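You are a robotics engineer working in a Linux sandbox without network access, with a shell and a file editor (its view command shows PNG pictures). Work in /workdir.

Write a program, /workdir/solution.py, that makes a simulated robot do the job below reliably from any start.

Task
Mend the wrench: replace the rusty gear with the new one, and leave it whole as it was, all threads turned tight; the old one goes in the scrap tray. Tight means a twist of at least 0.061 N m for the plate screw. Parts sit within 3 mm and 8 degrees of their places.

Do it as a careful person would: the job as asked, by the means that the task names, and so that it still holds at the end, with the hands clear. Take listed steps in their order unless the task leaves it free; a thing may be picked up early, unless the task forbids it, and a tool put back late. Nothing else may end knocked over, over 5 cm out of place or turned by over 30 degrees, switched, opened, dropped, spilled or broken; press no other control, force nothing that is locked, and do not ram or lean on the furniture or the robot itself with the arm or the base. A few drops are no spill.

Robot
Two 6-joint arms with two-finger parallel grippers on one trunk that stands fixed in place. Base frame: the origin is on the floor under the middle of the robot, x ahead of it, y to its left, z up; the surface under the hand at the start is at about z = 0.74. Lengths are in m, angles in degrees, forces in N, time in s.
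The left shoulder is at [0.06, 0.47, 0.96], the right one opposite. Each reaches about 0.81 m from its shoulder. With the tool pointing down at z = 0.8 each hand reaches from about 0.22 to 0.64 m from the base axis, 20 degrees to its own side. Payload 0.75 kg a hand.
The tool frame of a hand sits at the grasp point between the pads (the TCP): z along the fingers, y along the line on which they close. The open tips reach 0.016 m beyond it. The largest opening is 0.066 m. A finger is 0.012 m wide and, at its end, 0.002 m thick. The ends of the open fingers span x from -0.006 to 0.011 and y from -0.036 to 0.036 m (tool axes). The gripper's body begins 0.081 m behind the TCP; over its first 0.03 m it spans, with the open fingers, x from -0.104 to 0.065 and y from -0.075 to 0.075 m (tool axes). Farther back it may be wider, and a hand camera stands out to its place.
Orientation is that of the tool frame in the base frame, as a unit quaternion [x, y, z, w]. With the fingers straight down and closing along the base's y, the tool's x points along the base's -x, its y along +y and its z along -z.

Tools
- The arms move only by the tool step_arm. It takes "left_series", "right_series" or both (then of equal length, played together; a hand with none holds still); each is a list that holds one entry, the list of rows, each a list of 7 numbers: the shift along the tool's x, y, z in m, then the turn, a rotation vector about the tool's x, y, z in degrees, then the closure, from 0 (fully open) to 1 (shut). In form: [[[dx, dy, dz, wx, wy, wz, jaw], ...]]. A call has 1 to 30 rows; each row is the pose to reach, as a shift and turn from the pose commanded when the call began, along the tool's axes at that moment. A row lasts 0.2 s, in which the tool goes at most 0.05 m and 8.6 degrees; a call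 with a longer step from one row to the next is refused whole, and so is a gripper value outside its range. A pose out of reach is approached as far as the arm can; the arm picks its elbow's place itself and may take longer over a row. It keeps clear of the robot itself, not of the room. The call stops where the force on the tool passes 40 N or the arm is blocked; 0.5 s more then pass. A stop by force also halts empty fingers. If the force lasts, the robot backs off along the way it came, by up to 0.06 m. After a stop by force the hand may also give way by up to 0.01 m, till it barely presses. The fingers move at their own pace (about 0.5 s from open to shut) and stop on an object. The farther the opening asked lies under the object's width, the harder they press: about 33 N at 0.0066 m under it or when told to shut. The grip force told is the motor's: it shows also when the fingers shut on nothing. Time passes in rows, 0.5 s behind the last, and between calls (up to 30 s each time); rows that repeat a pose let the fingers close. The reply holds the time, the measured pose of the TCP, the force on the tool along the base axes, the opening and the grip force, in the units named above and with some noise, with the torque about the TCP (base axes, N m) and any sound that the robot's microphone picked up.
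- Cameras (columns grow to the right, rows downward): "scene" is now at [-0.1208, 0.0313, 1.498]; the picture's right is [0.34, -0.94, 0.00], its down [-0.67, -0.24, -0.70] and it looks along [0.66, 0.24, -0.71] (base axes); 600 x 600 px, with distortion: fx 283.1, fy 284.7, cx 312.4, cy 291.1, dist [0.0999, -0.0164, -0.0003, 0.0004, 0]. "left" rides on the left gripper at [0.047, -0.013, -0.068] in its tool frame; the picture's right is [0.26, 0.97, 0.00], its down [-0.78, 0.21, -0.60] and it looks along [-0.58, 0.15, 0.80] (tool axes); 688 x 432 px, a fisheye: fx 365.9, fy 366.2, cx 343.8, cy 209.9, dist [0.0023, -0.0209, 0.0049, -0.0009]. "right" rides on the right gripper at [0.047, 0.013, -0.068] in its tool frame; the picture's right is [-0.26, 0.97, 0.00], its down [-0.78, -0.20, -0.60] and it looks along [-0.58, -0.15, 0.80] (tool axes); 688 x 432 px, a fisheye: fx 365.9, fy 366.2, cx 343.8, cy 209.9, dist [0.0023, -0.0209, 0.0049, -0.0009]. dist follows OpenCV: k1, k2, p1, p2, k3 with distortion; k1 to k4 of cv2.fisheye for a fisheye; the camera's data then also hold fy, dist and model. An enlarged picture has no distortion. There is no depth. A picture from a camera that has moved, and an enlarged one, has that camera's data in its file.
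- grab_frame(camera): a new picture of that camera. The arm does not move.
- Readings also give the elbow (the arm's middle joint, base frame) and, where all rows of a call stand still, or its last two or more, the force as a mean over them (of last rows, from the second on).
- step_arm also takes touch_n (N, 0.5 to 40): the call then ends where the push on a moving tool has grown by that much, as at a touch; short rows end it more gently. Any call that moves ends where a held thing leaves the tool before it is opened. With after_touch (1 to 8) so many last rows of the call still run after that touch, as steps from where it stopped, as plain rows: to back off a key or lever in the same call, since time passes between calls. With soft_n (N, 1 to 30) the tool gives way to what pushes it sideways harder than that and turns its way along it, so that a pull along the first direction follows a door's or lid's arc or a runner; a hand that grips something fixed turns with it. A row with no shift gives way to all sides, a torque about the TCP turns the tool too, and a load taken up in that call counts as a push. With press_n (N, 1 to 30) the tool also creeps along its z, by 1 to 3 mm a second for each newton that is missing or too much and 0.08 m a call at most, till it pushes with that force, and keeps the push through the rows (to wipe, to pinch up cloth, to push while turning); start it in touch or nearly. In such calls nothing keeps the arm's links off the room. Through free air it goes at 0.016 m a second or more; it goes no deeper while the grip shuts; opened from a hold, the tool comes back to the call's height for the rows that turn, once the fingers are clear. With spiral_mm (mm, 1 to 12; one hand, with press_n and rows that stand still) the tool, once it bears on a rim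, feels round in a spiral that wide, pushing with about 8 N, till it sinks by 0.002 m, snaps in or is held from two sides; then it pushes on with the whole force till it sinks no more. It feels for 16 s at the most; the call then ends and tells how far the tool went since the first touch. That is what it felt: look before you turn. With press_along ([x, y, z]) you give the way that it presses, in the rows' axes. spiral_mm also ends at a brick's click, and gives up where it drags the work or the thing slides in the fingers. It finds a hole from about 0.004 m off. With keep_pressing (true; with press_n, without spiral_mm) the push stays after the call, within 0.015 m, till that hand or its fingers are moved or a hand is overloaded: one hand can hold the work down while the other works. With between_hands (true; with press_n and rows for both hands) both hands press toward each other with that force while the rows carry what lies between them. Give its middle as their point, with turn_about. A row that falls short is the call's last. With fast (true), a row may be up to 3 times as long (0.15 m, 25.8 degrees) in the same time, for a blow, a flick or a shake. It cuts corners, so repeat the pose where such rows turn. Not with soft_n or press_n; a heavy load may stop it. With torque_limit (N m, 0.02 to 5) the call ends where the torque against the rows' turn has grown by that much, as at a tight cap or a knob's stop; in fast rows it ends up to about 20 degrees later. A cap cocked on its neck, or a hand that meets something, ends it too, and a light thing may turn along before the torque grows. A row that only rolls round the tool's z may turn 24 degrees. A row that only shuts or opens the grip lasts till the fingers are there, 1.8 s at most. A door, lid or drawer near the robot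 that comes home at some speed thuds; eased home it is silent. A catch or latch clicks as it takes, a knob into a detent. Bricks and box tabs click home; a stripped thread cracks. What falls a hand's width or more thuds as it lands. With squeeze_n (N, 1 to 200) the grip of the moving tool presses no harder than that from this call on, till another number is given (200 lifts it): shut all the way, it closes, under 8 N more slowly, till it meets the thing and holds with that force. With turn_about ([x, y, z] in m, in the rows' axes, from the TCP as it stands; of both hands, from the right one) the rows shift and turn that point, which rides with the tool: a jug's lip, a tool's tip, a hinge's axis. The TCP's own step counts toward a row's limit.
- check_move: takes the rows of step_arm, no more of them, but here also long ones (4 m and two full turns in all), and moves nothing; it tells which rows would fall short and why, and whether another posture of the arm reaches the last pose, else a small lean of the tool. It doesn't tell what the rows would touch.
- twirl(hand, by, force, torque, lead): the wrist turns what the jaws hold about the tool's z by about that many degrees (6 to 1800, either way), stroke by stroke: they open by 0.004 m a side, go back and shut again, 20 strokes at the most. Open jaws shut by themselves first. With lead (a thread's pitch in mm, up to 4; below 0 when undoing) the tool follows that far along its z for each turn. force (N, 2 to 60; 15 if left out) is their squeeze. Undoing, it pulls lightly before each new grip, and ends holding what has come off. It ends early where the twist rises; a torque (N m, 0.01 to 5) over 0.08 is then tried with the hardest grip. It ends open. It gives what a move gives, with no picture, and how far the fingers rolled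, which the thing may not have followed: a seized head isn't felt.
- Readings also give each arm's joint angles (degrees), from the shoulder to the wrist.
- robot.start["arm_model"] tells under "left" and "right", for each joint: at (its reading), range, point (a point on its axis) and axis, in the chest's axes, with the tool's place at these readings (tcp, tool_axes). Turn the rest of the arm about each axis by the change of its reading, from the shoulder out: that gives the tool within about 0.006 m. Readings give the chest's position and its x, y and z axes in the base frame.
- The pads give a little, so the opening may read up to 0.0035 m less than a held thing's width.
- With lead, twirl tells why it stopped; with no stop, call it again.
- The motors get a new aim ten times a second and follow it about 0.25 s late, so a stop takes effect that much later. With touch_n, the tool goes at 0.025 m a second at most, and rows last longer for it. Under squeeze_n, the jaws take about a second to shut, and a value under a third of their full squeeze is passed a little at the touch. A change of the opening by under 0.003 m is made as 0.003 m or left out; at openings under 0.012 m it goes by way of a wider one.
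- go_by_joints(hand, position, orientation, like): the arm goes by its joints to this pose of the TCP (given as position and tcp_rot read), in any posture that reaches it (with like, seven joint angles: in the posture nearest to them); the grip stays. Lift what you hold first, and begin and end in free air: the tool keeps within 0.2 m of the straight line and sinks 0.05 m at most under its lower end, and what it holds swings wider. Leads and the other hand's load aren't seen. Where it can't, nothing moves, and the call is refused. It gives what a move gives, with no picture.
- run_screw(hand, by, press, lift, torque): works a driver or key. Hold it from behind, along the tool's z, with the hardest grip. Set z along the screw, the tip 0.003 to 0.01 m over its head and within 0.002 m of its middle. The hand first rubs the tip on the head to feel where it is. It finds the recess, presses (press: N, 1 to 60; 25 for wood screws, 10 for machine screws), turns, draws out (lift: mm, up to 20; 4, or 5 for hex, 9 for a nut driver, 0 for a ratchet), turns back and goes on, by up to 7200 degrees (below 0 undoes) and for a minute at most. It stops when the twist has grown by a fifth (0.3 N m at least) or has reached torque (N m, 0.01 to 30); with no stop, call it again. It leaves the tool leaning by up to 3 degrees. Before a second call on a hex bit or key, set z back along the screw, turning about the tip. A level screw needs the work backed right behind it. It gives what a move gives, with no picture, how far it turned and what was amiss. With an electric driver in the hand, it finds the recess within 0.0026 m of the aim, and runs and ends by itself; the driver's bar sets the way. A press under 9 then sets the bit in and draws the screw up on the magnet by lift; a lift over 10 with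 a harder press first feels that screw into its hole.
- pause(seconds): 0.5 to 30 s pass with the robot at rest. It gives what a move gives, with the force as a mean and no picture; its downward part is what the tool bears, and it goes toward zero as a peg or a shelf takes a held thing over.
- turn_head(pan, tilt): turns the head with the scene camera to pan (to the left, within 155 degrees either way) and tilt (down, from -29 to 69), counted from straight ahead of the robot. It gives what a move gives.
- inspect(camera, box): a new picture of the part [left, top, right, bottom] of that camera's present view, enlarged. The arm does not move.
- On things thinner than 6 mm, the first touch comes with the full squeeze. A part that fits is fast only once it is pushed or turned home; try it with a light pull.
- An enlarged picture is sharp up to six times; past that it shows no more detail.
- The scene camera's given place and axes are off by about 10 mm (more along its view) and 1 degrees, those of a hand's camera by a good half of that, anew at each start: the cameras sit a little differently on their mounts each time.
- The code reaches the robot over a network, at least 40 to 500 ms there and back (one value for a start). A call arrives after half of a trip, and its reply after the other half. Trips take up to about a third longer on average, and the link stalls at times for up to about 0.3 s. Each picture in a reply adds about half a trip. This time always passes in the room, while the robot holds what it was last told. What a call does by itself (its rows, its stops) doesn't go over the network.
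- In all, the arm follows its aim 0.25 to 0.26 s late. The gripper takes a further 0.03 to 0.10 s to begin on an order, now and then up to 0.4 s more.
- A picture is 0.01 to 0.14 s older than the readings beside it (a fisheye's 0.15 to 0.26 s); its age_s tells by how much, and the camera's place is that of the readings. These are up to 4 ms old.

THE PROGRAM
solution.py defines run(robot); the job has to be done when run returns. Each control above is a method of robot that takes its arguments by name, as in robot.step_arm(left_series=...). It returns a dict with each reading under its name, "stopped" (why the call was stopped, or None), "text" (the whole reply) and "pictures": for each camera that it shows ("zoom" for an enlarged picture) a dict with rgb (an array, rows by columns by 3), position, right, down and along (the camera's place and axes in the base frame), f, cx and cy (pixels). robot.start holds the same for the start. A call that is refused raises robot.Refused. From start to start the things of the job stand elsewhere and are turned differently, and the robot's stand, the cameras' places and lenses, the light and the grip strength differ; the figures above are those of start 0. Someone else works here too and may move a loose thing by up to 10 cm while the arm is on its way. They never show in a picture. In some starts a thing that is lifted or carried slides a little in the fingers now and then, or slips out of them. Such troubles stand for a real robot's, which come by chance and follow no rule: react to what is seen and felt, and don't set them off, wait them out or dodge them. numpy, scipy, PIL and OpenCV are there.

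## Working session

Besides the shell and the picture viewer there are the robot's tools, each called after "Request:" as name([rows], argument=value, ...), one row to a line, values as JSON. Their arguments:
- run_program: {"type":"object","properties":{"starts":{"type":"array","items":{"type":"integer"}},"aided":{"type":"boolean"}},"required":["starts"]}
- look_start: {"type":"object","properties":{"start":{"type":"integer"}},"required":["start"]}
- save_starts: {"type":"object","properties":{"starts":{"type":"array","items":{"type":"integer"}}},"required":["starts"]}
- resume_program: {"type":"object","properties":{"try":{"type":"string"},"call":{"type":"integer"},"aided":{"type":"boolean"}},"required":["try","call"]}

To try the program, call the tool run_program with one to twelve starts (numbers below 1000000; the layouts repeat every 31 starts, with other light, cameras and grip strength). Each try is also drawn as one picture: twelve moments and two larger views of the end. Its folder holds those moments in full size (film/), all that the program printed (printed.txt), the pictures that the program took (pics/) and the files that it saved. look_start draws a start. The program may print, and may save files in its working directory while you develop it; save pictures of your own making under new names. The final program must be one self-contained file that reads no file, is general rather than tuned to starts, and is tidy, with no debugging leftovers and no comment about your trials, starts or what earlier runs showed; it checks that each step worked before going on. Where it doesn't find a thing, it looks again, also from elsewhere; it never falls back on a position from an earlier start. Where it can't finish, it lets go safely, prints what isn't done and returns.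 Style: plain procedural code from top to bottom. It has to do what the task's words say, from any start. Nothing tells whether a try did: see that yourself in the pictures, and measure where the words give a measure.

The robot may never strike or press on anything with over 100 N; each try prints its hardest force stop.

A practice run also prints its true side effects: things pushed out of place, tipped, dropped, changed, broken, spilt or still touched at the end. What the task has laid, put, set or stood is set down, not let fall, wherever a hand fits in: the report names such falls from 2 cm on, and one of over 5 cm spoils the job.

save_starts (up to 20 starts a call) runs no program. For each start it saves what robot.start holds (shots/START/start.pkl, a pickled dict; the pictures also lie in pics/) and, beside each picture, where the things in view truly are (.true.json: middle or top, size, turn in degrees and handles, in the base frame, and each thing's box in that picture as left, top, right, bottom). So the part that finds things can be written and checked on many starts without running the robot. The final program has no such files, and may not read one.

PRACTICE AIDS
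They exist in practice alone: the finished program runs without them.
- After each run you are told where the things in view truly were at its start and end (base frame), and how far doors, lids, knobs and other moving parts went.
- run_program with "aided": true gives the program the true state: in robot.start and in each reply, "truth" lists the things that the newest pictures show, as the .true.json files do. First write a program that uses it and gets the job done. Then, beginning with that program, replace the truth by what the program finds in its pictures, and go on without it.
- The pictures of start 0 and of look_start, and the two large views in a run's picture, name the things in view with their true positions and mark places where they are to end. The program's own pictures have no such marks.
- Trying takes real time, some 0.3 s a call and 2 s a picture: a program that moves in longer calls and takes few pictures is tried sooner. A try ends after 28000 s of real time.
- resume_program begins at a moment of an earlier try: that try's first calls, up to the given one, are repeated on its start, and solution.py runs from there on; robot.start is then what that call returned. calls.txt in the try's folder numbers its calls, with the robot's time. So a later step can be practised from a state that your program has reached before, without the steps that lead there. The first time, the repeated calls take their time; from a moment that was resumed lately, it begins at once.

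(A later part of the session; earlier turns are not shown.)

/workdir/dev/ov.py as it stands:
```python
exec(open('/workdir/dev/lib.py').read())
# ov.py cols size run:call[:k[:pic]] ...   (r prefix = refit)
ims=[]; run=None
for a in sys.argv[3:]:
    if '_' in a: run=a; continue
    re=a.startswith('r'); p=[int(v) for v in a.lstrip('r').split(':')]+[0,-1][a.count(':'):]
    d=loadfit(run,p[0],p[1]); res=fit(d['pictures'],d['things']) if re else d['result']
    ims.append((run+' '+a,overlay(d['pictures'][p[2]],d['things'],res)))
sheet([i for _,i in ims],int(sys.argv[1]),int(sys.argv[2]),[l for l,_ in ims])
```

```bash
cd /workdir && ls runs/020_start3 | grep pic_ | tr '\n' ' '; grep -A22 "^\[52[0-9]\] glide" runs/020_start3/log.txt | tail -22 | cut -c1-200; python3 dev/ov.py 3 520 020_start3 334 344 $(ls runs/020_start3 | grep pic_ | sed 's/pic_0//; s/.pkl//' | sed -n '9,12p')
```

```text
pic_0334.pkl pic_0344.pkl pic_0368.pkl pic_0388.pkl pic_0410.pkl pic_0436.pkl pic_0460.pkl pic_0486.pkl pic_0516.pkl pic_0519.pkl pic_0522.pkl pic_0525.pkl pic_0672.pkl pic_0675.pkl pic_0678.pkl pic_0681.pkl [527] steer miss [  2.    0.1 -38.3] t 839.6 tool [  11.75 -113.86   89.97   -5.14   -2.39  102.7 ] lag [ 0.9   2.41 -6.09  0.02  2.11  7.62] F [3.77, -4.91, -0.93] T [0.1, 0.02, -0.02] w 0.0183 0.1
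[528] steer miss [ -2.8   7.5 -33.2] t 841.1 tool [  15.97 -120.7    84.7    -6.77   -3.9   102.5 ] lag [ 0.92  2.46 -6.68 -0.27  2.26  7.77] F [1.67, -1.35, -1.17] T [0.04, 0.08, -0.01] w 0.0183 0.1
[529] steer miss [ -4.7   9.4 -33.9] t 842.6 tool [  17.63 -122.46   85.35   -7.09   -4.63  102.5 ] lag [ 0.95  2.43 -6.13 -0.34  1.93  7.69] F [-1.4, 3.05, -0.86] T [-0.13, -0.04, -0.1] w 0.0183 0.1
[530] steer miss [ -4.9   8.9 -37.2] t 844.1 tool [  17.83 -122.07   88.65   -6.99   -4.69  102.5 ] lag [ 1.04  2.17 -4.68 -0.57  1.18  7.76] F [-4.42, 6.88, 0.26] T [-0.1, -0.01, 0.06] w 0.0183 0.1
[531] steer miss [ -2.7   5.1 -33.4] t 845.6 tool [  15.7  -118.66   84.92   -5.74   -4.32  102.4 ] lag [ 1.02  2.16 -4.97 -0.28  1.44  7.74] F [-1.96, 3.28, -0.3] T [-0.1, -0.01, 0.0] w 0.0183 0.1
[532] steer miss [ -4.1   6.8 -31.5] t 847.1 tool [  16.94 -120.27   82.99   -6.     -4.84  102.3 ] lag [ 0.97  2.   -4.77 -0.19  1.6   7.82] F [2.46, -2.45, 1.05] T [0.06, 0.11, -0.01] w 0.0183 0.0
[533] steer miss [ -2.7   4.8 -21.7] t 848.6 tool [  15.7  -118.45   73.28   -5.42   -4.43  102.3 ] lag [ 0.98  2.17 -6.67 -0.32  2.72  7.85] F [8.17, -10.33, -0.97] T [0.04, 0.11, 0.05] w 0.0183 0.1
[534] steer miss [ -6.6   9.9 -21.4] t 850.1 tool [  19.25 -123.13   72.79   -6.8    -5.43  102.3 ] lag [ 0.99  2.19 -6.84 -0.35  2.86  7.75] F [4.06, -4.69, -0.42] T [0.14, 0.05, -0.09] w 0.0183 0.1
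[535] steer miss [ -7.3  11.1 -29.4] t 851.6 tool [  19.88 -124.17   80.81   -7.14   -5.61  102.3 ] lag [ 1.02  2.   -4.93 -0.46  1.44  7.75] F [-4.45, 6.62, 0.52] T [0.0, -0.09, -0.04] w 0.0183 0.1
[536] steer miss [ -5.4   6.8 -25.7] t 853.1 tool [  18.08 -120.33   77.17   -5.94   -5.17  102.4 ] lag [ 1.01  2.09 -5.58 -0.16  2.45  7.67] F [5.65, -6.51, -0.15] T [-0.11, 0.0, -0.08] w 0.0183 0.1
[537] steer miss [ -5.5   7.5 -29. ] t 854.6 tool [  18.21 -120.97   80.47   -6.09   -5.24  102.4 ] lag [ 0.99  1.84 -4.31 -0.16  0.99  7.67] F [-6.73, 9.68, 0.83] T [0.1, -0.01, 0.04] w 0.0183 0.0
[538] steer miss [ -2.8   4.5 -17.5] t 856.1 tool [  15.72 -118.2    69.08   -5.27   -4.48  102.5 ] lag [ 1.    2.1  -6.75 -0.29  3.11  7.66] F [7.03, -9.22, -1.55] T [0.1, -0.01, 0.12] w 0.0183 0.2
[539] steer miss [ -6.1   9.9 -17.4] t 857.6 tool [  18.73 -123.13   68.81   -6.67   -5.33  102.4 ] lag [ 0.99  2.   -6.8  -0.4   2.77  7.64] F [4.08, -5.33, -1.83] T [-0.04, 0.03, 0.06] w 0.0183 0.2
[540] steer miss [ -7.4  11.8 -25. ] t 859.1 tool [  19.89 -124.85   76.4    -7.18   -5.71  102.4 ] lag [ 0.97  1.93 -5.41 -0.47  2.02  7.69] F [1.4, -1.04, -1.35] T [0.1, 0.1, 0.08] w 0.0183 0.0
[541] steer miss [ -3.7   6.3 -19.7] t 860.5 tool [  16.6  -119.85   71.2    -5.72   -4.73  102.5 ] lag [ 0.98  1.98 -6.25 -0.49  2.3   7.7 ] F [2.19, -1.71, -1.99] T [-0.09, -0.02, -0.09] w 0.0183 0.
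[542] steer miss [ -5.6   9.2 -23. ] t 862.0 tool [  18.28 -122.49   74.4    -6.45   -5.25  102.4 ] lag [ 0.96  1.89 -5.54 -0.49  1.79  7.66] F [2.3, -2.19, -0.43] T [-0.01, 0.12, 0.06] w 0.0183 0.2
[543] steer miss [ -5.1   6.4 -19.5] t 863.5 tool [  17.83 -119.98   70.99   -5.76   -5.08  102.4 ] lag [ 0.97  1.96 -6.19 -0.3   2.31  7.69] F [2.84, -3.2, -2.06] T [-0.07, -0.04, -0.13] w 0.0183 0.0
[544] steer miss [ -5.    8.  -19.9] t 865.0 tool [  17.73 -121.46   71.4    -6.15   -5.07  102.4 ] lag [ 0.95  1.92 -6.07 -0.45  2.    7.65] F [0.04, 0.83, -1.92] T [-0.05, -0.13, 0.1] w 0.0183 0.0
[545] steer miss [ -5.    8.  -19.9] t 866.5 tool [  17.73 -121.46   71.4    -6.15   -5.07  102.4 ] lag [ 0.94  1.92 -6.08 -0.5   2.1   7.68] F [-3.61, 5.85, -2.02] T [-0.07, -0.12, 0.1] w 0.0183 0.1
[546] steer miss [ -5.    8.  -19.9] t 868.0 tool [  17.73 -121.46   71.4    -6.15   -5.07  102.4 ] lag [ 0.94  1.92 -6.09 -0.53  2.1   7.68] F [-4.02, 5.67, -2.14] T [-0.06, -0.1, 0.08] w 0.0183 0.0
[547] steer miss [ -5.    8.  -19.9] t 869.5 tool [  17.73 -121.46   71.4    -6.15   -5.07  102.4 ] lag [ 0.93  1.92 -6.1  -0.56  2.1   7.68] F [-4.08, 5.42, -2.18] T [-0.05, -0.1, 0.04] w 0.0183 0.0
[548] steer miss [ -5.    8.  -19.9] t 871.0 tool [  17.73 -121.46   71.4    -6.15   -5.07  102.4 ] lag [ 0.92  1.92 -6.11 -0.59  2.1   7.68] F [-3.65, 5.98, -2.08] T [-0.07, -0.09, 0.1] w 0.0183 0.0
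```

View /workdir/pics/m.png

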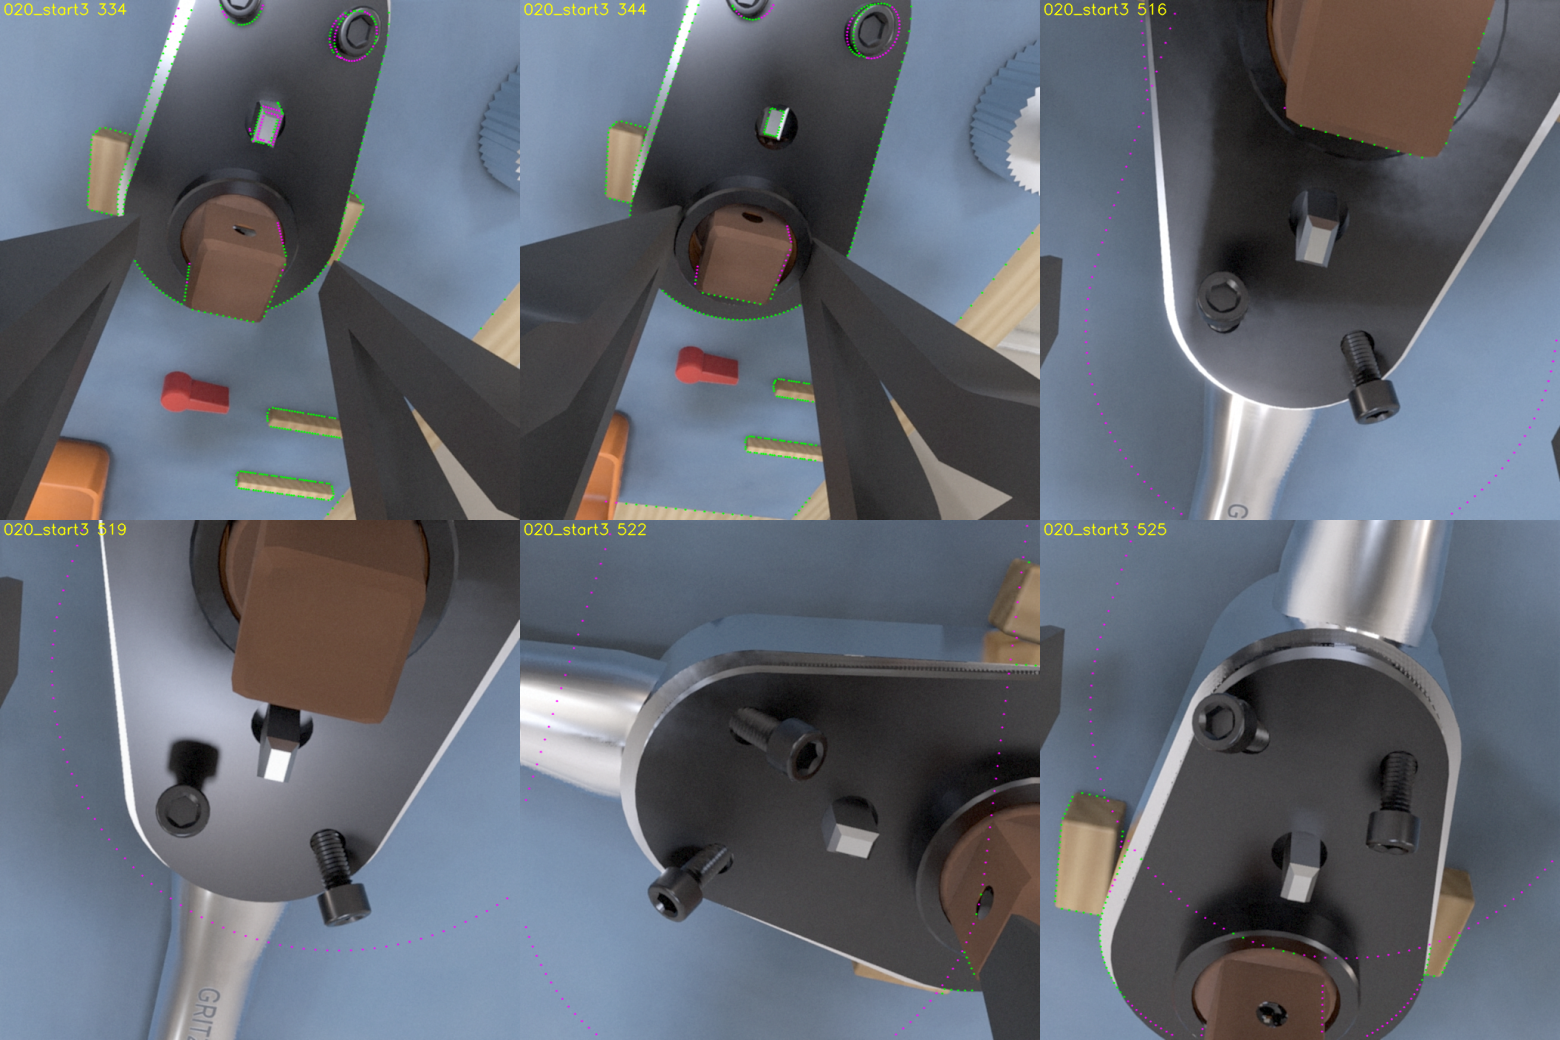

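```bash
cd /workdir && ls && wc -l src/* dev/* && cat src/a_math.py src/b_shape.py src/c_fit.py
```

```text
dev
pics
runs
shots
solution.py
src
src_v1
start0
       94 src/a_math.py
      105 src/b_shape.py
      171 src/c_fit.py
       39 src/d_kin.py
       62 src/e_things.py
      256 src/f_arm.py
      116 src/g_eye.py
       14 src/h_job.py
   494989 dev/V.pkl
   495033 dev/V2.pkl
   489393 dev/V3.pkl
       75 dev/ba.py
       35 dev/base.py
       80 dev/devkit.py
       34 dev/e1.py
       42 dev/geo.py
       25 dev/kin.py
       35 dev/lib.py
       11 dev/mk.py
       40 dev/model0.py
       12 dev/mont.py
        2 dev/mounts.pkl
        9 dev/ov.py
       19 dev/projpart.py
       11 dev/t1.py
        9 dev/t10.py
        6 dev/t11.py
       20 dev/t12.py
       20 dev/t13.py
       18 dev/t14.py
       11 dev/t2.py
       20 dev/t3.py
       22 dev/t4.py
       11 dev/t5.py
       32 dev/t6.py
       16 dev/t7.py
       42 dev/t8.py
       25 dev/t9.py
       12 dev/x1.py
       55 dev/x10.py
       16 dev/x2.py
       25 dev/x3.py
       17 dev/x4.py
       27 dev/x5.py
       10 dev/x6.py
       33 dev/x7.py
       29 dev/x8.py
       44 dev/x9.py
  1481222 total
from types import SimpleNamespace

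import cv2
import numpy as np
from scipy.linalg import block_diag
from scipy.ndimage import gaussian_filter1d, maximum_filter1d
from scipy.spatial import ConvexHull
from scipy.spatial.transform import Rotation

MM = 0.001
DEG = np.pi / 180
UP = np.array([0.0, 0.0, 1.0])


# ---------------------------------------------------------------- poses

def turn(vector):
    return Rotation.from_rotvec(vector).as_matrix()


def turn_vector(matrix):
    return Rotation.from_matrix(matrix[:3, :3]).as_rotvec()


def frame(place=(0, 0, 0), axes=None):
    pose = np.eye(4)
    pose[:3, 3] = place
    if axes is not None:
        pose[:3, :3] = axes
    return pose


def yawed(degrees):
    return frame(axes=turn(UP * degrees * DEG))


def inverse(pose):
    return frame(-pose[:3, :3].T @ pose[:3, 3], pose[:3, :3].T)


def carry(pose, points):
    return np.asarray(points, float) @ pose[:3, :3].T + pose[:3, 3]


def nudged(pose, step):
    """The pose shifted, and turned about its own origin, along its parent's axes."""
    return frame(pose[:3, 3] + step[:3], turn(step[3:]) @ pose[:3, :3])


def gap(goal, pose):
    """The step that nudges pose onto goal."""
    return np.r_[goal[:3, 3] - pose[:3, 3], turn_vector(goal[:3, :3] @ pose[:3, :3].T)]


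def unit(vectors):
    return vectors / (np.linalg.norm(vectors, axis=-1, keepdims=True) + 1e-12)


def squared_up(axes):
    u, _, v = np.linalg.svd(axes)
    return u @ v


def spread(shift_mm, turn_deg):
    """A pose covariance from standard deviations, one number or three for each half."""
    return np.diag(np.r_[np.ones(3) * shift_mm * MM, np.ones(3) * turn_deg * DEG] ** 2)


# ---------------------------------------------------------------- cameras

def told_camera(picture):
    axes = np.array([picture["right"], picture["down"], picture["along"]]).T
    return frame(picture["position"], squared_up(axes))


def project(picture, points):
    """Pixels of points given in the camera's own axes."""
    x, y, z = np.moveaxis(np.asarray(points, float), -1, 0)
    k = picture.get("dist")
    if picture.get("model") == "fisheye":
        r = np.hypot(x, y) + 1e-12
        angle = np.arctan2(r, z)
        scale = angle * np.polyval([k[3], k[2], k[1], k[0], 1], np.minimum(angle, 1.3) ** 2) / r
        x, y = x * scale, y * scale
    else:
        x, y = x / np.maximum(z, 1e-4), y / np.maximum(z, 1e-4)
        if k is not None:
            r2 = np.minimum(x * x + y * y, 3.0)
            scale = np.polyval([k[4], k[1], k[0], 1], r2)
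            x, y = (x * scale + 2 * k[2] * x * y + k[3] * (r2 + 2 * x * x),
                    y * scale + 2 * k[3] * x * y + k[2] * (r2 + 2 * y * y))
    return np.stack([picture["f"] * x + picture["cx"] - 0.5,
                     picture.get("fy", picture["f"]) * y + picture["cy"] - 0.5], -1)


# ---------------------------------------------------------------- shapes
# A shape is a list of pieces. A piece has edge samples (point, tangent, the normals of the two
# faces that meet there, fillet, look as an outline, look as a crease) and may hide what is behind it.

NONE, WOOD, MAT, RED, DARK, LIGHT, ANY, RUST = range(8)


def disc(radius, count=48):
    angle = (np.arange(count) + 0.5) * 2 * np.pi / count
    return radius * np.stack([np.cos(angle), np.sin(angle)], 1)


def oblong(x0, x1, y0, y1):
    return np.array([[x0, y0], [x1, y0], [x1, y1], [x0, y1]])


def pear(big, small, length):
    """The outline round a circle at the origin and a smaller one that lies length along -y."""
    lean = np.arcsin((big - small) / length)
    upper = np.linspace(-lean, np.pi + lean, 40)
    lower = np.linspace(np.pi + lean, 2 * np.pi - lean, 30)
    return np.vstack([big * np.stack([np.cos(upper), np.sin(upper)], 1),
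                      small * np.stack([np.cos(lower), np.sin(lower)], 1) - [0, length]])


def edge(a, b, first, second, outline, crease=NONE, fillet=0.0, pitch=1.5 * MM):
    a, b = np.asarray(a, float), np.asarray(b, float)
    count = int(np.linalg.norm(b - a) / pitch + 0.437) or 1
    points = a + (np.arange(count)[:, None] + 0.5) / count * (b - a)
    rest = np.r_[unit(b - a), first, second, fillet, outline, crease]
    return np.hstack([points, np.tile(rest, (count, 1))])


def piece(edges=(), corners=None):
    part = {"edges": np.vstack([np.zeros((0, 15)), *edges])}
    if corners is not None:
        part.update(corners=corners, planes=np.unique(ConvexHull(corners).equations.round(7), axis=0),
                    middle=corners.mean(0), reach=np.linalg.norm(corners - corners.mean(0), axis=1).max())
    return part


def solids(shape):
    return [part for part in shape if "corners" in part]


def prism(outline, z0, z1, top=NONE, side=NONE, foot=NONE, crease=NONE, fillet=0.0, pitch=1.5 * MM):
    """An upright convex prism; top, side, foot and crease tell how those edges look."""
    along = unit(np.roll(outline, -1, 0) - outline)
    normal = np.stack([along[:, 1], -along[:, 0], 0 * along[:, 0]], 1)
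    before = np.roll(normal, 1, 0)
    core = outline - fillet * ((normal + before) / (1 + np.sum(normal * before, 1))[:, None])[:, :2]
    low, high = z0 + fillet, z1 - fillet
    edges = []
    for a, b, n, m in zip(core, np.roll(core, -1, 0), normal, before):
        edges.append(edge([*a, high], [*b, high], UP, n, top, crease, fillet, pitch))
        edges.append(edge([*a, low], [*b, low], -UP, n, foot, NONE, fillet, pitch))
        edges.append(edge([*a, low], [*a, high], m, n, side, NONE, fillet, pitch))
    edges = [e for e in edges if e[0, 13] or e[0, 14]]
    return piece(edges, np.array([[*p, z] for p in outline for z in (z0, z1)]))


def line_on_top(outline, z, look, pitch=1.5 * MM, closed=True):
    """A level line, such as a hole's rim; look tells how its inside differs from its outside."""
    edges = []
    for a, b in list(zip(outline, np.roll(outline, -1, 0)))[:None if closed else -1]:
        out = unit(np.array([b[1] - a[1], a[0] - b[0], 0]))
        edges.append(edge([*a, z], [*b, z], UP, unit(UP + 0.01 * out), NONE, look, 0.0, pitch))
    return piece(edges)


def facing_edges(shape, pose, eye):
    """The edge samples of a shape that face the eye: points, tangents, outward directions, looks."""
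    table = np.vstack([p["edges"] for p in shape])
    points, tangent, first, second = (table[:, i:i + 3] for i in (0, 3, 6, 9))
    sight = unit(carry(inverse(pose), eye) - points)
    a, b = np.sum(sight * first, 1), np.sum(sight * second, 1)
    outline = (a > 0) != (b > 0)
    look = np.where(outline, table[:, 13], np.where(a > 0, table[:, 14], NONE)).astype(int)
    out = unit(np.cross(tangent, sight))
    out *= np.sign(np.sum(out * np.where(outline[:, None], first + second, second - first), 1))[:, None]
    points = points + table[:, 12:13] * np.where(outline[:, None], out, unit(first + second))
    return carry(pose, points), tangent @ pose[:3, :3].T, out @ pose[:3, :3].T, look


def hidden(points, eye, shape, pose):
    """Which points lie behind the shape, seen from the eye."""
    back = inverse(pose)
    points, eye = carry(back, points), carry(back, eye)
    ray = eye - points
    sight = unit(ray)
    result = np.zeros(len(points), bool)
    for part in solids(shape):
        to_eye = eye - part["middle"]
        near = np.flatnonzero((sight @ to_eye) ** 2 > to_eye @ to_eye - part["reach"] ** 2)
        if not len(near):
            continue
        height = points[near] @ part["planes"][:, :3].T + part["planes"][:, 3]
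        rate = ray[near] @ part["planes"][:, :3].T + 1e-15
        crossing = -height / rate
        enter = np.where(rate < 0, crossing, 0).max(1, initial=0)
        leave = np.where(rate > 0, crossing, 1).min(1, initial=1)
        result[near] |= enter < leave
    return result


# ---------------------------------------------------------------- fitting shapes to pictures

def edge_strength(strip, look):
    """How much each place along the strips (inside to outside) looks like the wanted edge, 0 to 1."""
    slope = gaussian_filter1d(strip, 1.0, axis=1, order=1, mode="nearest")
    padded = np.pad(strip, ((0, 0), (3, 3), (0, 0)), mode="edge")
    inner, outer = padded[:, :-6] + 4, padded[:, 6:] + 4
    level = np.maximum(inner.mean(2), outer.mean(2)) + 12
    red, green, blue = np.moveaxis(slope, 2, 0)
    light = slope.mean(2)
    warm_in, warm_out = (np.log(c[..., 0] / c[..., 2]) for c in (inner, outer))
    red_in, red_out = (np.log(c[..., 0] / c[..., 1]) for c in (inner, outer))
    size = np.linalg.norm(slope, axis=2) / np.sqrt(3)
    choices = {WOOD: (0.6 * (blue - red), (warm_in > 0.05) & (warm_out < 0.05)),
               MAT: (0.6 * (red - blue), (warm_in < -0.1) & (warm_out > warm_in + 0.2)),
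               RED: (0.6 * (green - red), (red_in > 0.55) & (inner[..., 0] > 35)),
               RUST: (0.7 * (blue - red), (warm_in > 0.25) & (warm_out < warm_in - 0.2)),
               DARK: (light, True), LIGHT: (-light, True), ANY: (size, True)}
    response = np.zeros(size.shape)
    strength = np.zeros(size.shape)
    for kind, (value, fits) in choices.items():
        rows = look == kind
        response[rows] = value[rows]
        contrast = np.maximum(value * fits / level, 0)[rows]
        strength[rows] = contrast ** 2 / (contrast ** 2 + 0.06 ** 2)
    return response, strength


def edge_candidates(image, pixels, normals, look, reach):
    """For each sample, the offsets (px) and strengths of the likeliest edges along its normal."""
    steps = np.arange(-reach - 2, reach + 3)
    across = normals[:, ::-1] * [1, -1]
    strip = 0
    for aside in (-2, -1, 0, 1, 2):
        at = (pixels + aside * across)[:, None] + steps[:, None] * normals[:, None]
        strip = strip + cv2.remap(image, at.astype(np.float32), None, cv2.INTER_LINEAR,
                                  borderMode=cv2.BORDER_REPLICATE) / 5
    response, strength = edge_strength(strip, look)
    strength[(response < maximum_filter1d(response, 3, axis=1)) | (strength < 0.08)] = 0
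    strength[:, :2] = strength[:, -2:] = 0
    best = np.clip(np.argsort(-strength, 1)[:, :4], 1, len(steps) - 2)
    left, mid, right = (np.take_along_axis(response, best + i, 1) for i in (-1, 0, 1))
    fine = np.clip(0.5 * (right - left) / np.maximum(2 * mid - left - right, 1e-6), -0.5, 0.5)
    return steps[best] + fine, np.take_along_axis(strength, best, 1)


def samples_in_view(picture, camera, shape, pose, blockers):
    """The edge samples that the picture should show, with their pixels, normals and pixel gradients."""
    if not shape:
        return None
    eye = camera[:3, 3]
    points, tangent, out, look = facing_edges(shape, pose, eye)
    back = inverse(camera)
    pixels = project(picture, carry(back, points))
    size = np.array(picture["rgb"].shape[1::-1])
    index = np.flatnonzero((look != NONE) & np.all((pixels > 4) & (pixels < size - 5), 1)
                           & (carry(back, points)[:, 2] > 0.01))
    margin = np.linalg.norm(points[index] - eye, axis=1)[:, None] * 3 / picture["f"] * out[index]
    lifted = points[index] + 1.5 * MM * unit(eye - points[index])
    covered = np.zeros(len(index), bool)
    for other, other_pose in blockers:
        outside, inside = np.split(hidden(np.vstack([lifted + margin, lifted - margin]), eye, other, other_pose), 2)
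        covered |= outside if other_pose is pose else outside | inside
    index = index[~covered]
    if not len(index):
        return None
    points, pixels = points[index], pixels[index]
    slopes = np.stack([project(picture, carry(back, points + 1e-5 * axis)) - pixels for axis in np.eye(3)], 2) / 1e-5
    normals = unit(np.einsum("nij,nj->ni", slopes, tangent[index]))[:, ::-1] * [1, -1]
    normals *= np.sign(np.einsum("ni,nij,nj->n", normals, slopes, out[index]))[:, None]
    keep = np.sort(np.unique(np.c_[pixels // 4, np.round(normals)].astype(int), axis=0, return_index=True)[1])
    return {"points": points[keep], "pixels": pixels[keep], "normals": normals[keep],
            "look": look[index][keep], "gradient": np.einsum("ni,nij->nj", normals, slopes)[keep]}


def settle(rows, offsets, strengths, step, widths):
    """Soft matching of samples to edges, from wide to narrow; step is in units of the prior."""
    for width in widths:
        miss = offsets - (rows @ step)[:, None]
        weight = strengths * np.exp(-0.5 * (miss / width) ** 2)
        weight /= weight.sum(1, keepdims=True) + 0.25
        noise = max(2.0, width) ** 2
        normal = rows.T @ (rows * weight.sum(1)[:, None]) / noise + np.eye(len(step))
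        step = np.linalg.solve(normal, rows.T @ (weight * offsets).sum(1) / noise)
    miss = offsets - (rows @ step)[:, None]
    match = (strengths * np.exp(-0.5 * (miss / widths[-1]) ** 2)).max(1)
    return step, normal, match


def best_step(rows, offsets, strengths, step, doubt):
    """The step that puts most samples on edges, tried from several draws of the prior."""
    widths = np.geomspace(max(doubt / 2, 1.5), 1.0, 9)
    starts = [step]
    if doubt > 3:
        draws = np.random.default_rng(0).normal(size=(1500, len(step)))
        some = slice(None, None, len(rows) // 250 + 1)
        miss = offsets[some] - (draws @ rows[some].T)[:, :, None]
        score = (strengths[some] / (1 + (miss / (doubt / 4)) ** 2)).max(2).sum(1)
        starts += list(draws[np.argsort(-score)[:8]])
    results = [settle(rows, offsets, strengths, s, widths if i == 0 else widths[2:]) for i, s in enumerate(starts)]
    return max(results, key=lambda r: r[2].sum() - r[0] @ r[0])


def root_of(covariance):
    values, vectors = np.linalg.eigh(covariance)
    keep = values > 1e-12
    return vectors[:, keep] * np.sqrt(values[keep])


def poses_after(things, roots, step):
    """Each thing's pose on the board after the step, and the axes of what it is on."""
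    poses, axes = {None: frame()}, {}
    while len(axes) < len(things):
        for name, thing in things.items():
            if name not in poses and thing["on"] in poses:
                poses[name] = poses[thing["on"]] @ nudged(thing["pose"], roots[name] @ step)
                axes[name] = poses[thing["on"]][:3, :3]
    return poses, axes


def pixel_slopes(seen, name, things, roots, poses, axes):
    """How the samples move across their edges with the step, if they are fixed to this thing."""
    rows = 0
    while name is not None:
        lever = np.cross(seen["points"] - poses[name][:3, 3], seen["gradient"])
        rows = rows + np.hstack([seen["gradient"] @ axes[name], lever @ axes[name]]) @ roots[name]
        name = things[name]["on"]
    return rows


def fit(pictures, things):
    """Fit the poses of the things, one of which is the "camera", to pictures taken from one place.

    A thing has a shape, the name of the thing it is on, its pose there and a doubt (covariance).
    Returns for each its pose and doubt, how many samples were shown, and the share that met an edge.
    """
    images = [p["rgb"].astype(np.float32) for p in pictures]
    roots = dict(zip(things, np.split(block_diag(*[root_of(t["doubt"]) for t in things.values()]), len(things))))
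    step = np.zeros(roots["camera"].shape[1])
    normal, owners, match, doubt = np.eye(len(step)), np.array([""]), np.zeros(1), None
    for _ in range(7):
        poses, axes = poses_after(things, roots, step)
        blockers = [(t["shape"], poses[n]) for n, t in things.items() if t["shape"]]
        batches = []
        for picture, image in zip(pictures, images):
            for name, thing in things.items():
                seen = samples_in_view(picture, poses["camera"], thing["shape"], poses[name], blockers)
                if seen:
                    rows, own = (pixel_slopes(seen, n, things, roots, poses, axes) for n in (name, "camera"))
                    batches.append((name, image, seen, rows - own))
        if not batches:
            break
        rows = np.vstack([b[3] for b in batches])
        owners = np.concatenate([[b[0]] * len(b[3]) for b in batches])
        doubts = [doubt or np.median(np.linalg.norm(b[3], axis=1)) for b in batches]
        found = [edge_candidates(image, seen["pixels"], seen["normals"], seen["look"], int(np.clip(2.5 * d, 5, 90)))
                 for (_, image, seen, _), d in zip(batches, doubts)]
        offsets = np.vstack([f[0] for f in found]) + (rows @ step)[:, None]
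        before = step
        step, normal, match = best_step(rows, offsets, np.vstack([f[1] for f in found]), step, max(doubts))
        moved = np.abs(rows @ (step - before)).max()
        if moved < 1 and max(doubts) <= 3:
            break
        doubt = min(max(doubts) / 2, max(moved / 3, 2))
    covariance = np.linalg.inv(normal)
    return {name: {"pose": nudged(thing["pose"], roots[name] @ step),
                   "doubt": roots[name] @ covariance @ roots[name].T,
                   "shown": int(np.sum(owners == name)),
                   "share": np.sum(match[owners == name] > 0.2) / max(np.sum(owners == name), 20)}
            for name, thing in things.items()}
```

```bash
cd /workdir && cat src/d_kin.py src/e_things.py
```

```text
# ---------------------------------------------------------------- arm kinematics

JOINTS = [0, 1, 3, 4, 5, 6]


def arm_of(start, hand):
    model = start["arm_model"][hand]
    chest = frame(start["chest position"], squared_up(np.array(start["chest axes"]).T))
    return {"at": np.array(model["at"])[JOINTS] * DEG,
            "range": np.array(model["range"])[JOINTS] * DEG,
            "point": carry(chest, np.array(model["point"])[JOINTS]),
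            "axis": unit(np.array(model["axis"])[JOINTS]) @ chest[:3, :3].T,
            "tool": chest @ frame(model["tcp"], squared_up(np.array(model["tool_axes"]).T))}


def forward(arm, angles):
    """The tool's pose at these joint angles, and its Jacobian."""
    pose, axes, points = np.eye(4), [], []
    spins = turn(arm["axis"] * (angles - arm["at"])[:, None])
    for axis, point, spin in zip(arm["axis"], arm["point"], spins):
        axes.append(pose[:3, :3] @ axis)
        points.append(carry(pose, point))
        pose = pose @ frame(point - spin @ point, spin)
    pose = pose @ arm["tool"]
    return pose, np.hstack([np.cross(axes, pose[:3, 3] - np.array(points)), axes]).T


def angles_for(arm, goal, angles):
    """The joint angles nearest to the given ones that put the tool at, or near, the goal."""
    for _ in range(50):
        pose, jacobian = forward(arm, angles)
        error = gap(goal, pose)
        if np.abs(error).max() < 1e-6:
            break
        change = np.linalg.solve(jacobian.T @ jacobian + 1e-7 * np.eye(6), jacobian.T @ error)
        angles = np.clip(angles + change * min(1, 0.25 / np.abs(change).max()), *arm["range"].T)
    return angles



# ---------------------------------------------------------------- the things of the job
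# The board's frame has its origin on the mat under the gear's axis; the wrench's handle lies along -y.

MAT_EDGE = oblong(-123, 193, -428.5, 288) * MM
STEM = np.array([0, -29.25, 0]) * MM
BODY_TOP, PLATE_TOP = 28 * MM, 32 * MM


def block(x0, x1, y0, y1, height):
    return prism(oblong(x0, x1, y0, y1) * MM, 0, height * MM, WOOD, WOOD, WOOD, fillet=0.9 * MM)


def finger(side):
    tip = np.array([[-1.46, -0.06, 16], [8.57, -0.06, 16], [8.57, 1.64, 16], [-1.46, 1.64, 16]])
    root = tip + 40 * np.array([[-0.354, 0.099, -1], [0.115, 0.099, -1], [0.197, 0.446, -1], [-0.354, 0.446, -1]])
    heel = np.array([[-32, 0, -62], [22, 0, -62], [22, 45, -62], [-32, 45, -62], [18, 26, -30]])
    tip, root, heel = (c * [MM, side * MM, MM] for c in (tip, root, heel))
    normal = unit(np.cross(np.roll(tip, -1, 0) - tip, root - tip))
    normal *= np.sign(np.sum(normal * (tip - tip.mean(0)), 1))[:, None]
    edges = [edge(tip[i], tip[(i + 1) % 4], UP, normal[i], DARK, pitch=0.5 * MM) for i in range(4)]
    edges += [edge(tip[i], root[i], normal[i - 1], normal[i], DARK, pitch=MM) for i in range(4)]
    return [piece(edges, np.vstack([tip, root])), piece([], np.vstack([root, heel]))]


def gear(outline, facet):
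    angle = np.arange(96) * np.pi / 48
    zigzag = np.tile([21.77, 20.4], 48)[:, None] * np.stack([np.cos(angle), np.sin(angle)], 1)
    facets = [line_on_top(carry(yawed(yaw), [[out, -6, 0], [out, 6, 0]])[:, :2] * MM, z * MM, facet, 0.75 * MM, False)
              for yaw in (0, 90, 180, 270) for out, z in ((8.15, 55), (9.5, 53.6))]
    return [prism(oblong(-9.5, 9.5, -9.5, 9.5) * MM, 34 * MM, (54.8 if outline else 53.4) * MM, outline, outline, fillet=1.5 * MM),
            prism(disc(13.15 * MM, 24), 21.7 * MM, 34 * MM), prism(disc(20 * MM, 24), 0, 21.2 * MM),
            line_on_top(zigzag * MM, 21.7 * MM, facet), *facets]


BOARD = [line_on_top(MAT_EDGE, 0, MAT, pitch=8 * MM),
         block(32.65, 43.6, -8, 16, 11), block(-43.6, -32.65, -8, 16, 11), block(-10, 10, 32.7, 42.7, 11),
         block(14.8, 25.5, -247.4, -223.4, 11), block(-25.5, -14.8, -247.4, -223.4, 11),
         block(-10, 10, -282, -272, 11), block(83, 107, -270, -205, 9),
         block(-110, -50, 107, 113, 8), block(-110, -50, 167, 173, 8)]
BODY = [prism(pear(32, 23, 45.1) * MM, 0, BODY_TOP, top=ANY, crease=ANY),
        prism(oblong(-14, 14, -270, -68) * MM, 0, 25 * MM),
        line_on_top(np.array([[-12.95, -24], [-12.95, -35.9], [12.95, -35.9], [12.95, -24]]) * MM, BODY_TOP, DARK, closed=False)]
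PAWL = [prism(oblong(-2.35, 2.35, -3.6, 3.6) * MM, BODY_TOP, 41.2 * MM, top=ANY, side=ANY, crease=ANY, pitch=0.6 * MM),
        line_on_top(oblong(-1.55, 1.55, -2.8, 2.8) * MM, 42 * MM, ANY, pitch=0.6 * MM)]
PLATE = [prism(pear(30, 21, 45.1) * MM, 0, 4 * MM, top=ANY, foot=ANY), prism(disc(17.5 * MM, 24), 4 * MM, 12 * MM)]
LEVER = [prism(disc(7 * MM), 0.3 * MM, 13 * MM, RED, RED, fillet=0.5 * MM, pitch=MM),
         prism(np.array([[-2.4, -24.9], [2.4, -24.9], [3.95, -5], [-3.95, -5]]) * MM, 0.3 * MM, 13 * MM, RED, RED,
               fillet=0.5 * MM, pitch=MM)]
SCREW = [prism(disc(4.25 * MM), 0, 4.5 * MM, top=ANY, side=ANY, foot=ANY, crease=ANY, pitch=0.5 * MM)]
TRAY = [prism(np.vstack([disc(10 * MM, 16)[4 * i:4 * i + 4] + corner for i, corner in
                         enumerate(oblong(40, -40, 47.5, -47.5) * MM)]), 0, 28 * MM, top=RED, foot=RED, fillet=MM, pitch=3 * MM)]
FINGERS = {side: finger(side) for side in (-1, 1)}
SHAPES = {"board": BOARD, "body": BODY, "pawl": PAWL, "plate": PLATE, "lever": LEVER, "tray": TRAY,
          "near screw": SCREW, "far screw": SCREW, "rusty gear": gear(RUST, NONE), "new gear": gear(NONE, ANY)}

# What each part of the whole wrench sits on, and where.
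SEATS = {"pawl": ("body", STEM), "plate": ("body", UP * BODY_TOP), "lever": ("pawl", UP * PLATE_TOP),
         "rusty gear": ("body", UP * 6 * MM), "new gear": ("body", UP * 6 * MM),
         "near screw": ("plate", np.array([-12, -50, 4]) * MM), "far screw": ("plate", np.array([12, -50, 4]) * MM)}
SCREWS = ("near screw", "far screw")
```

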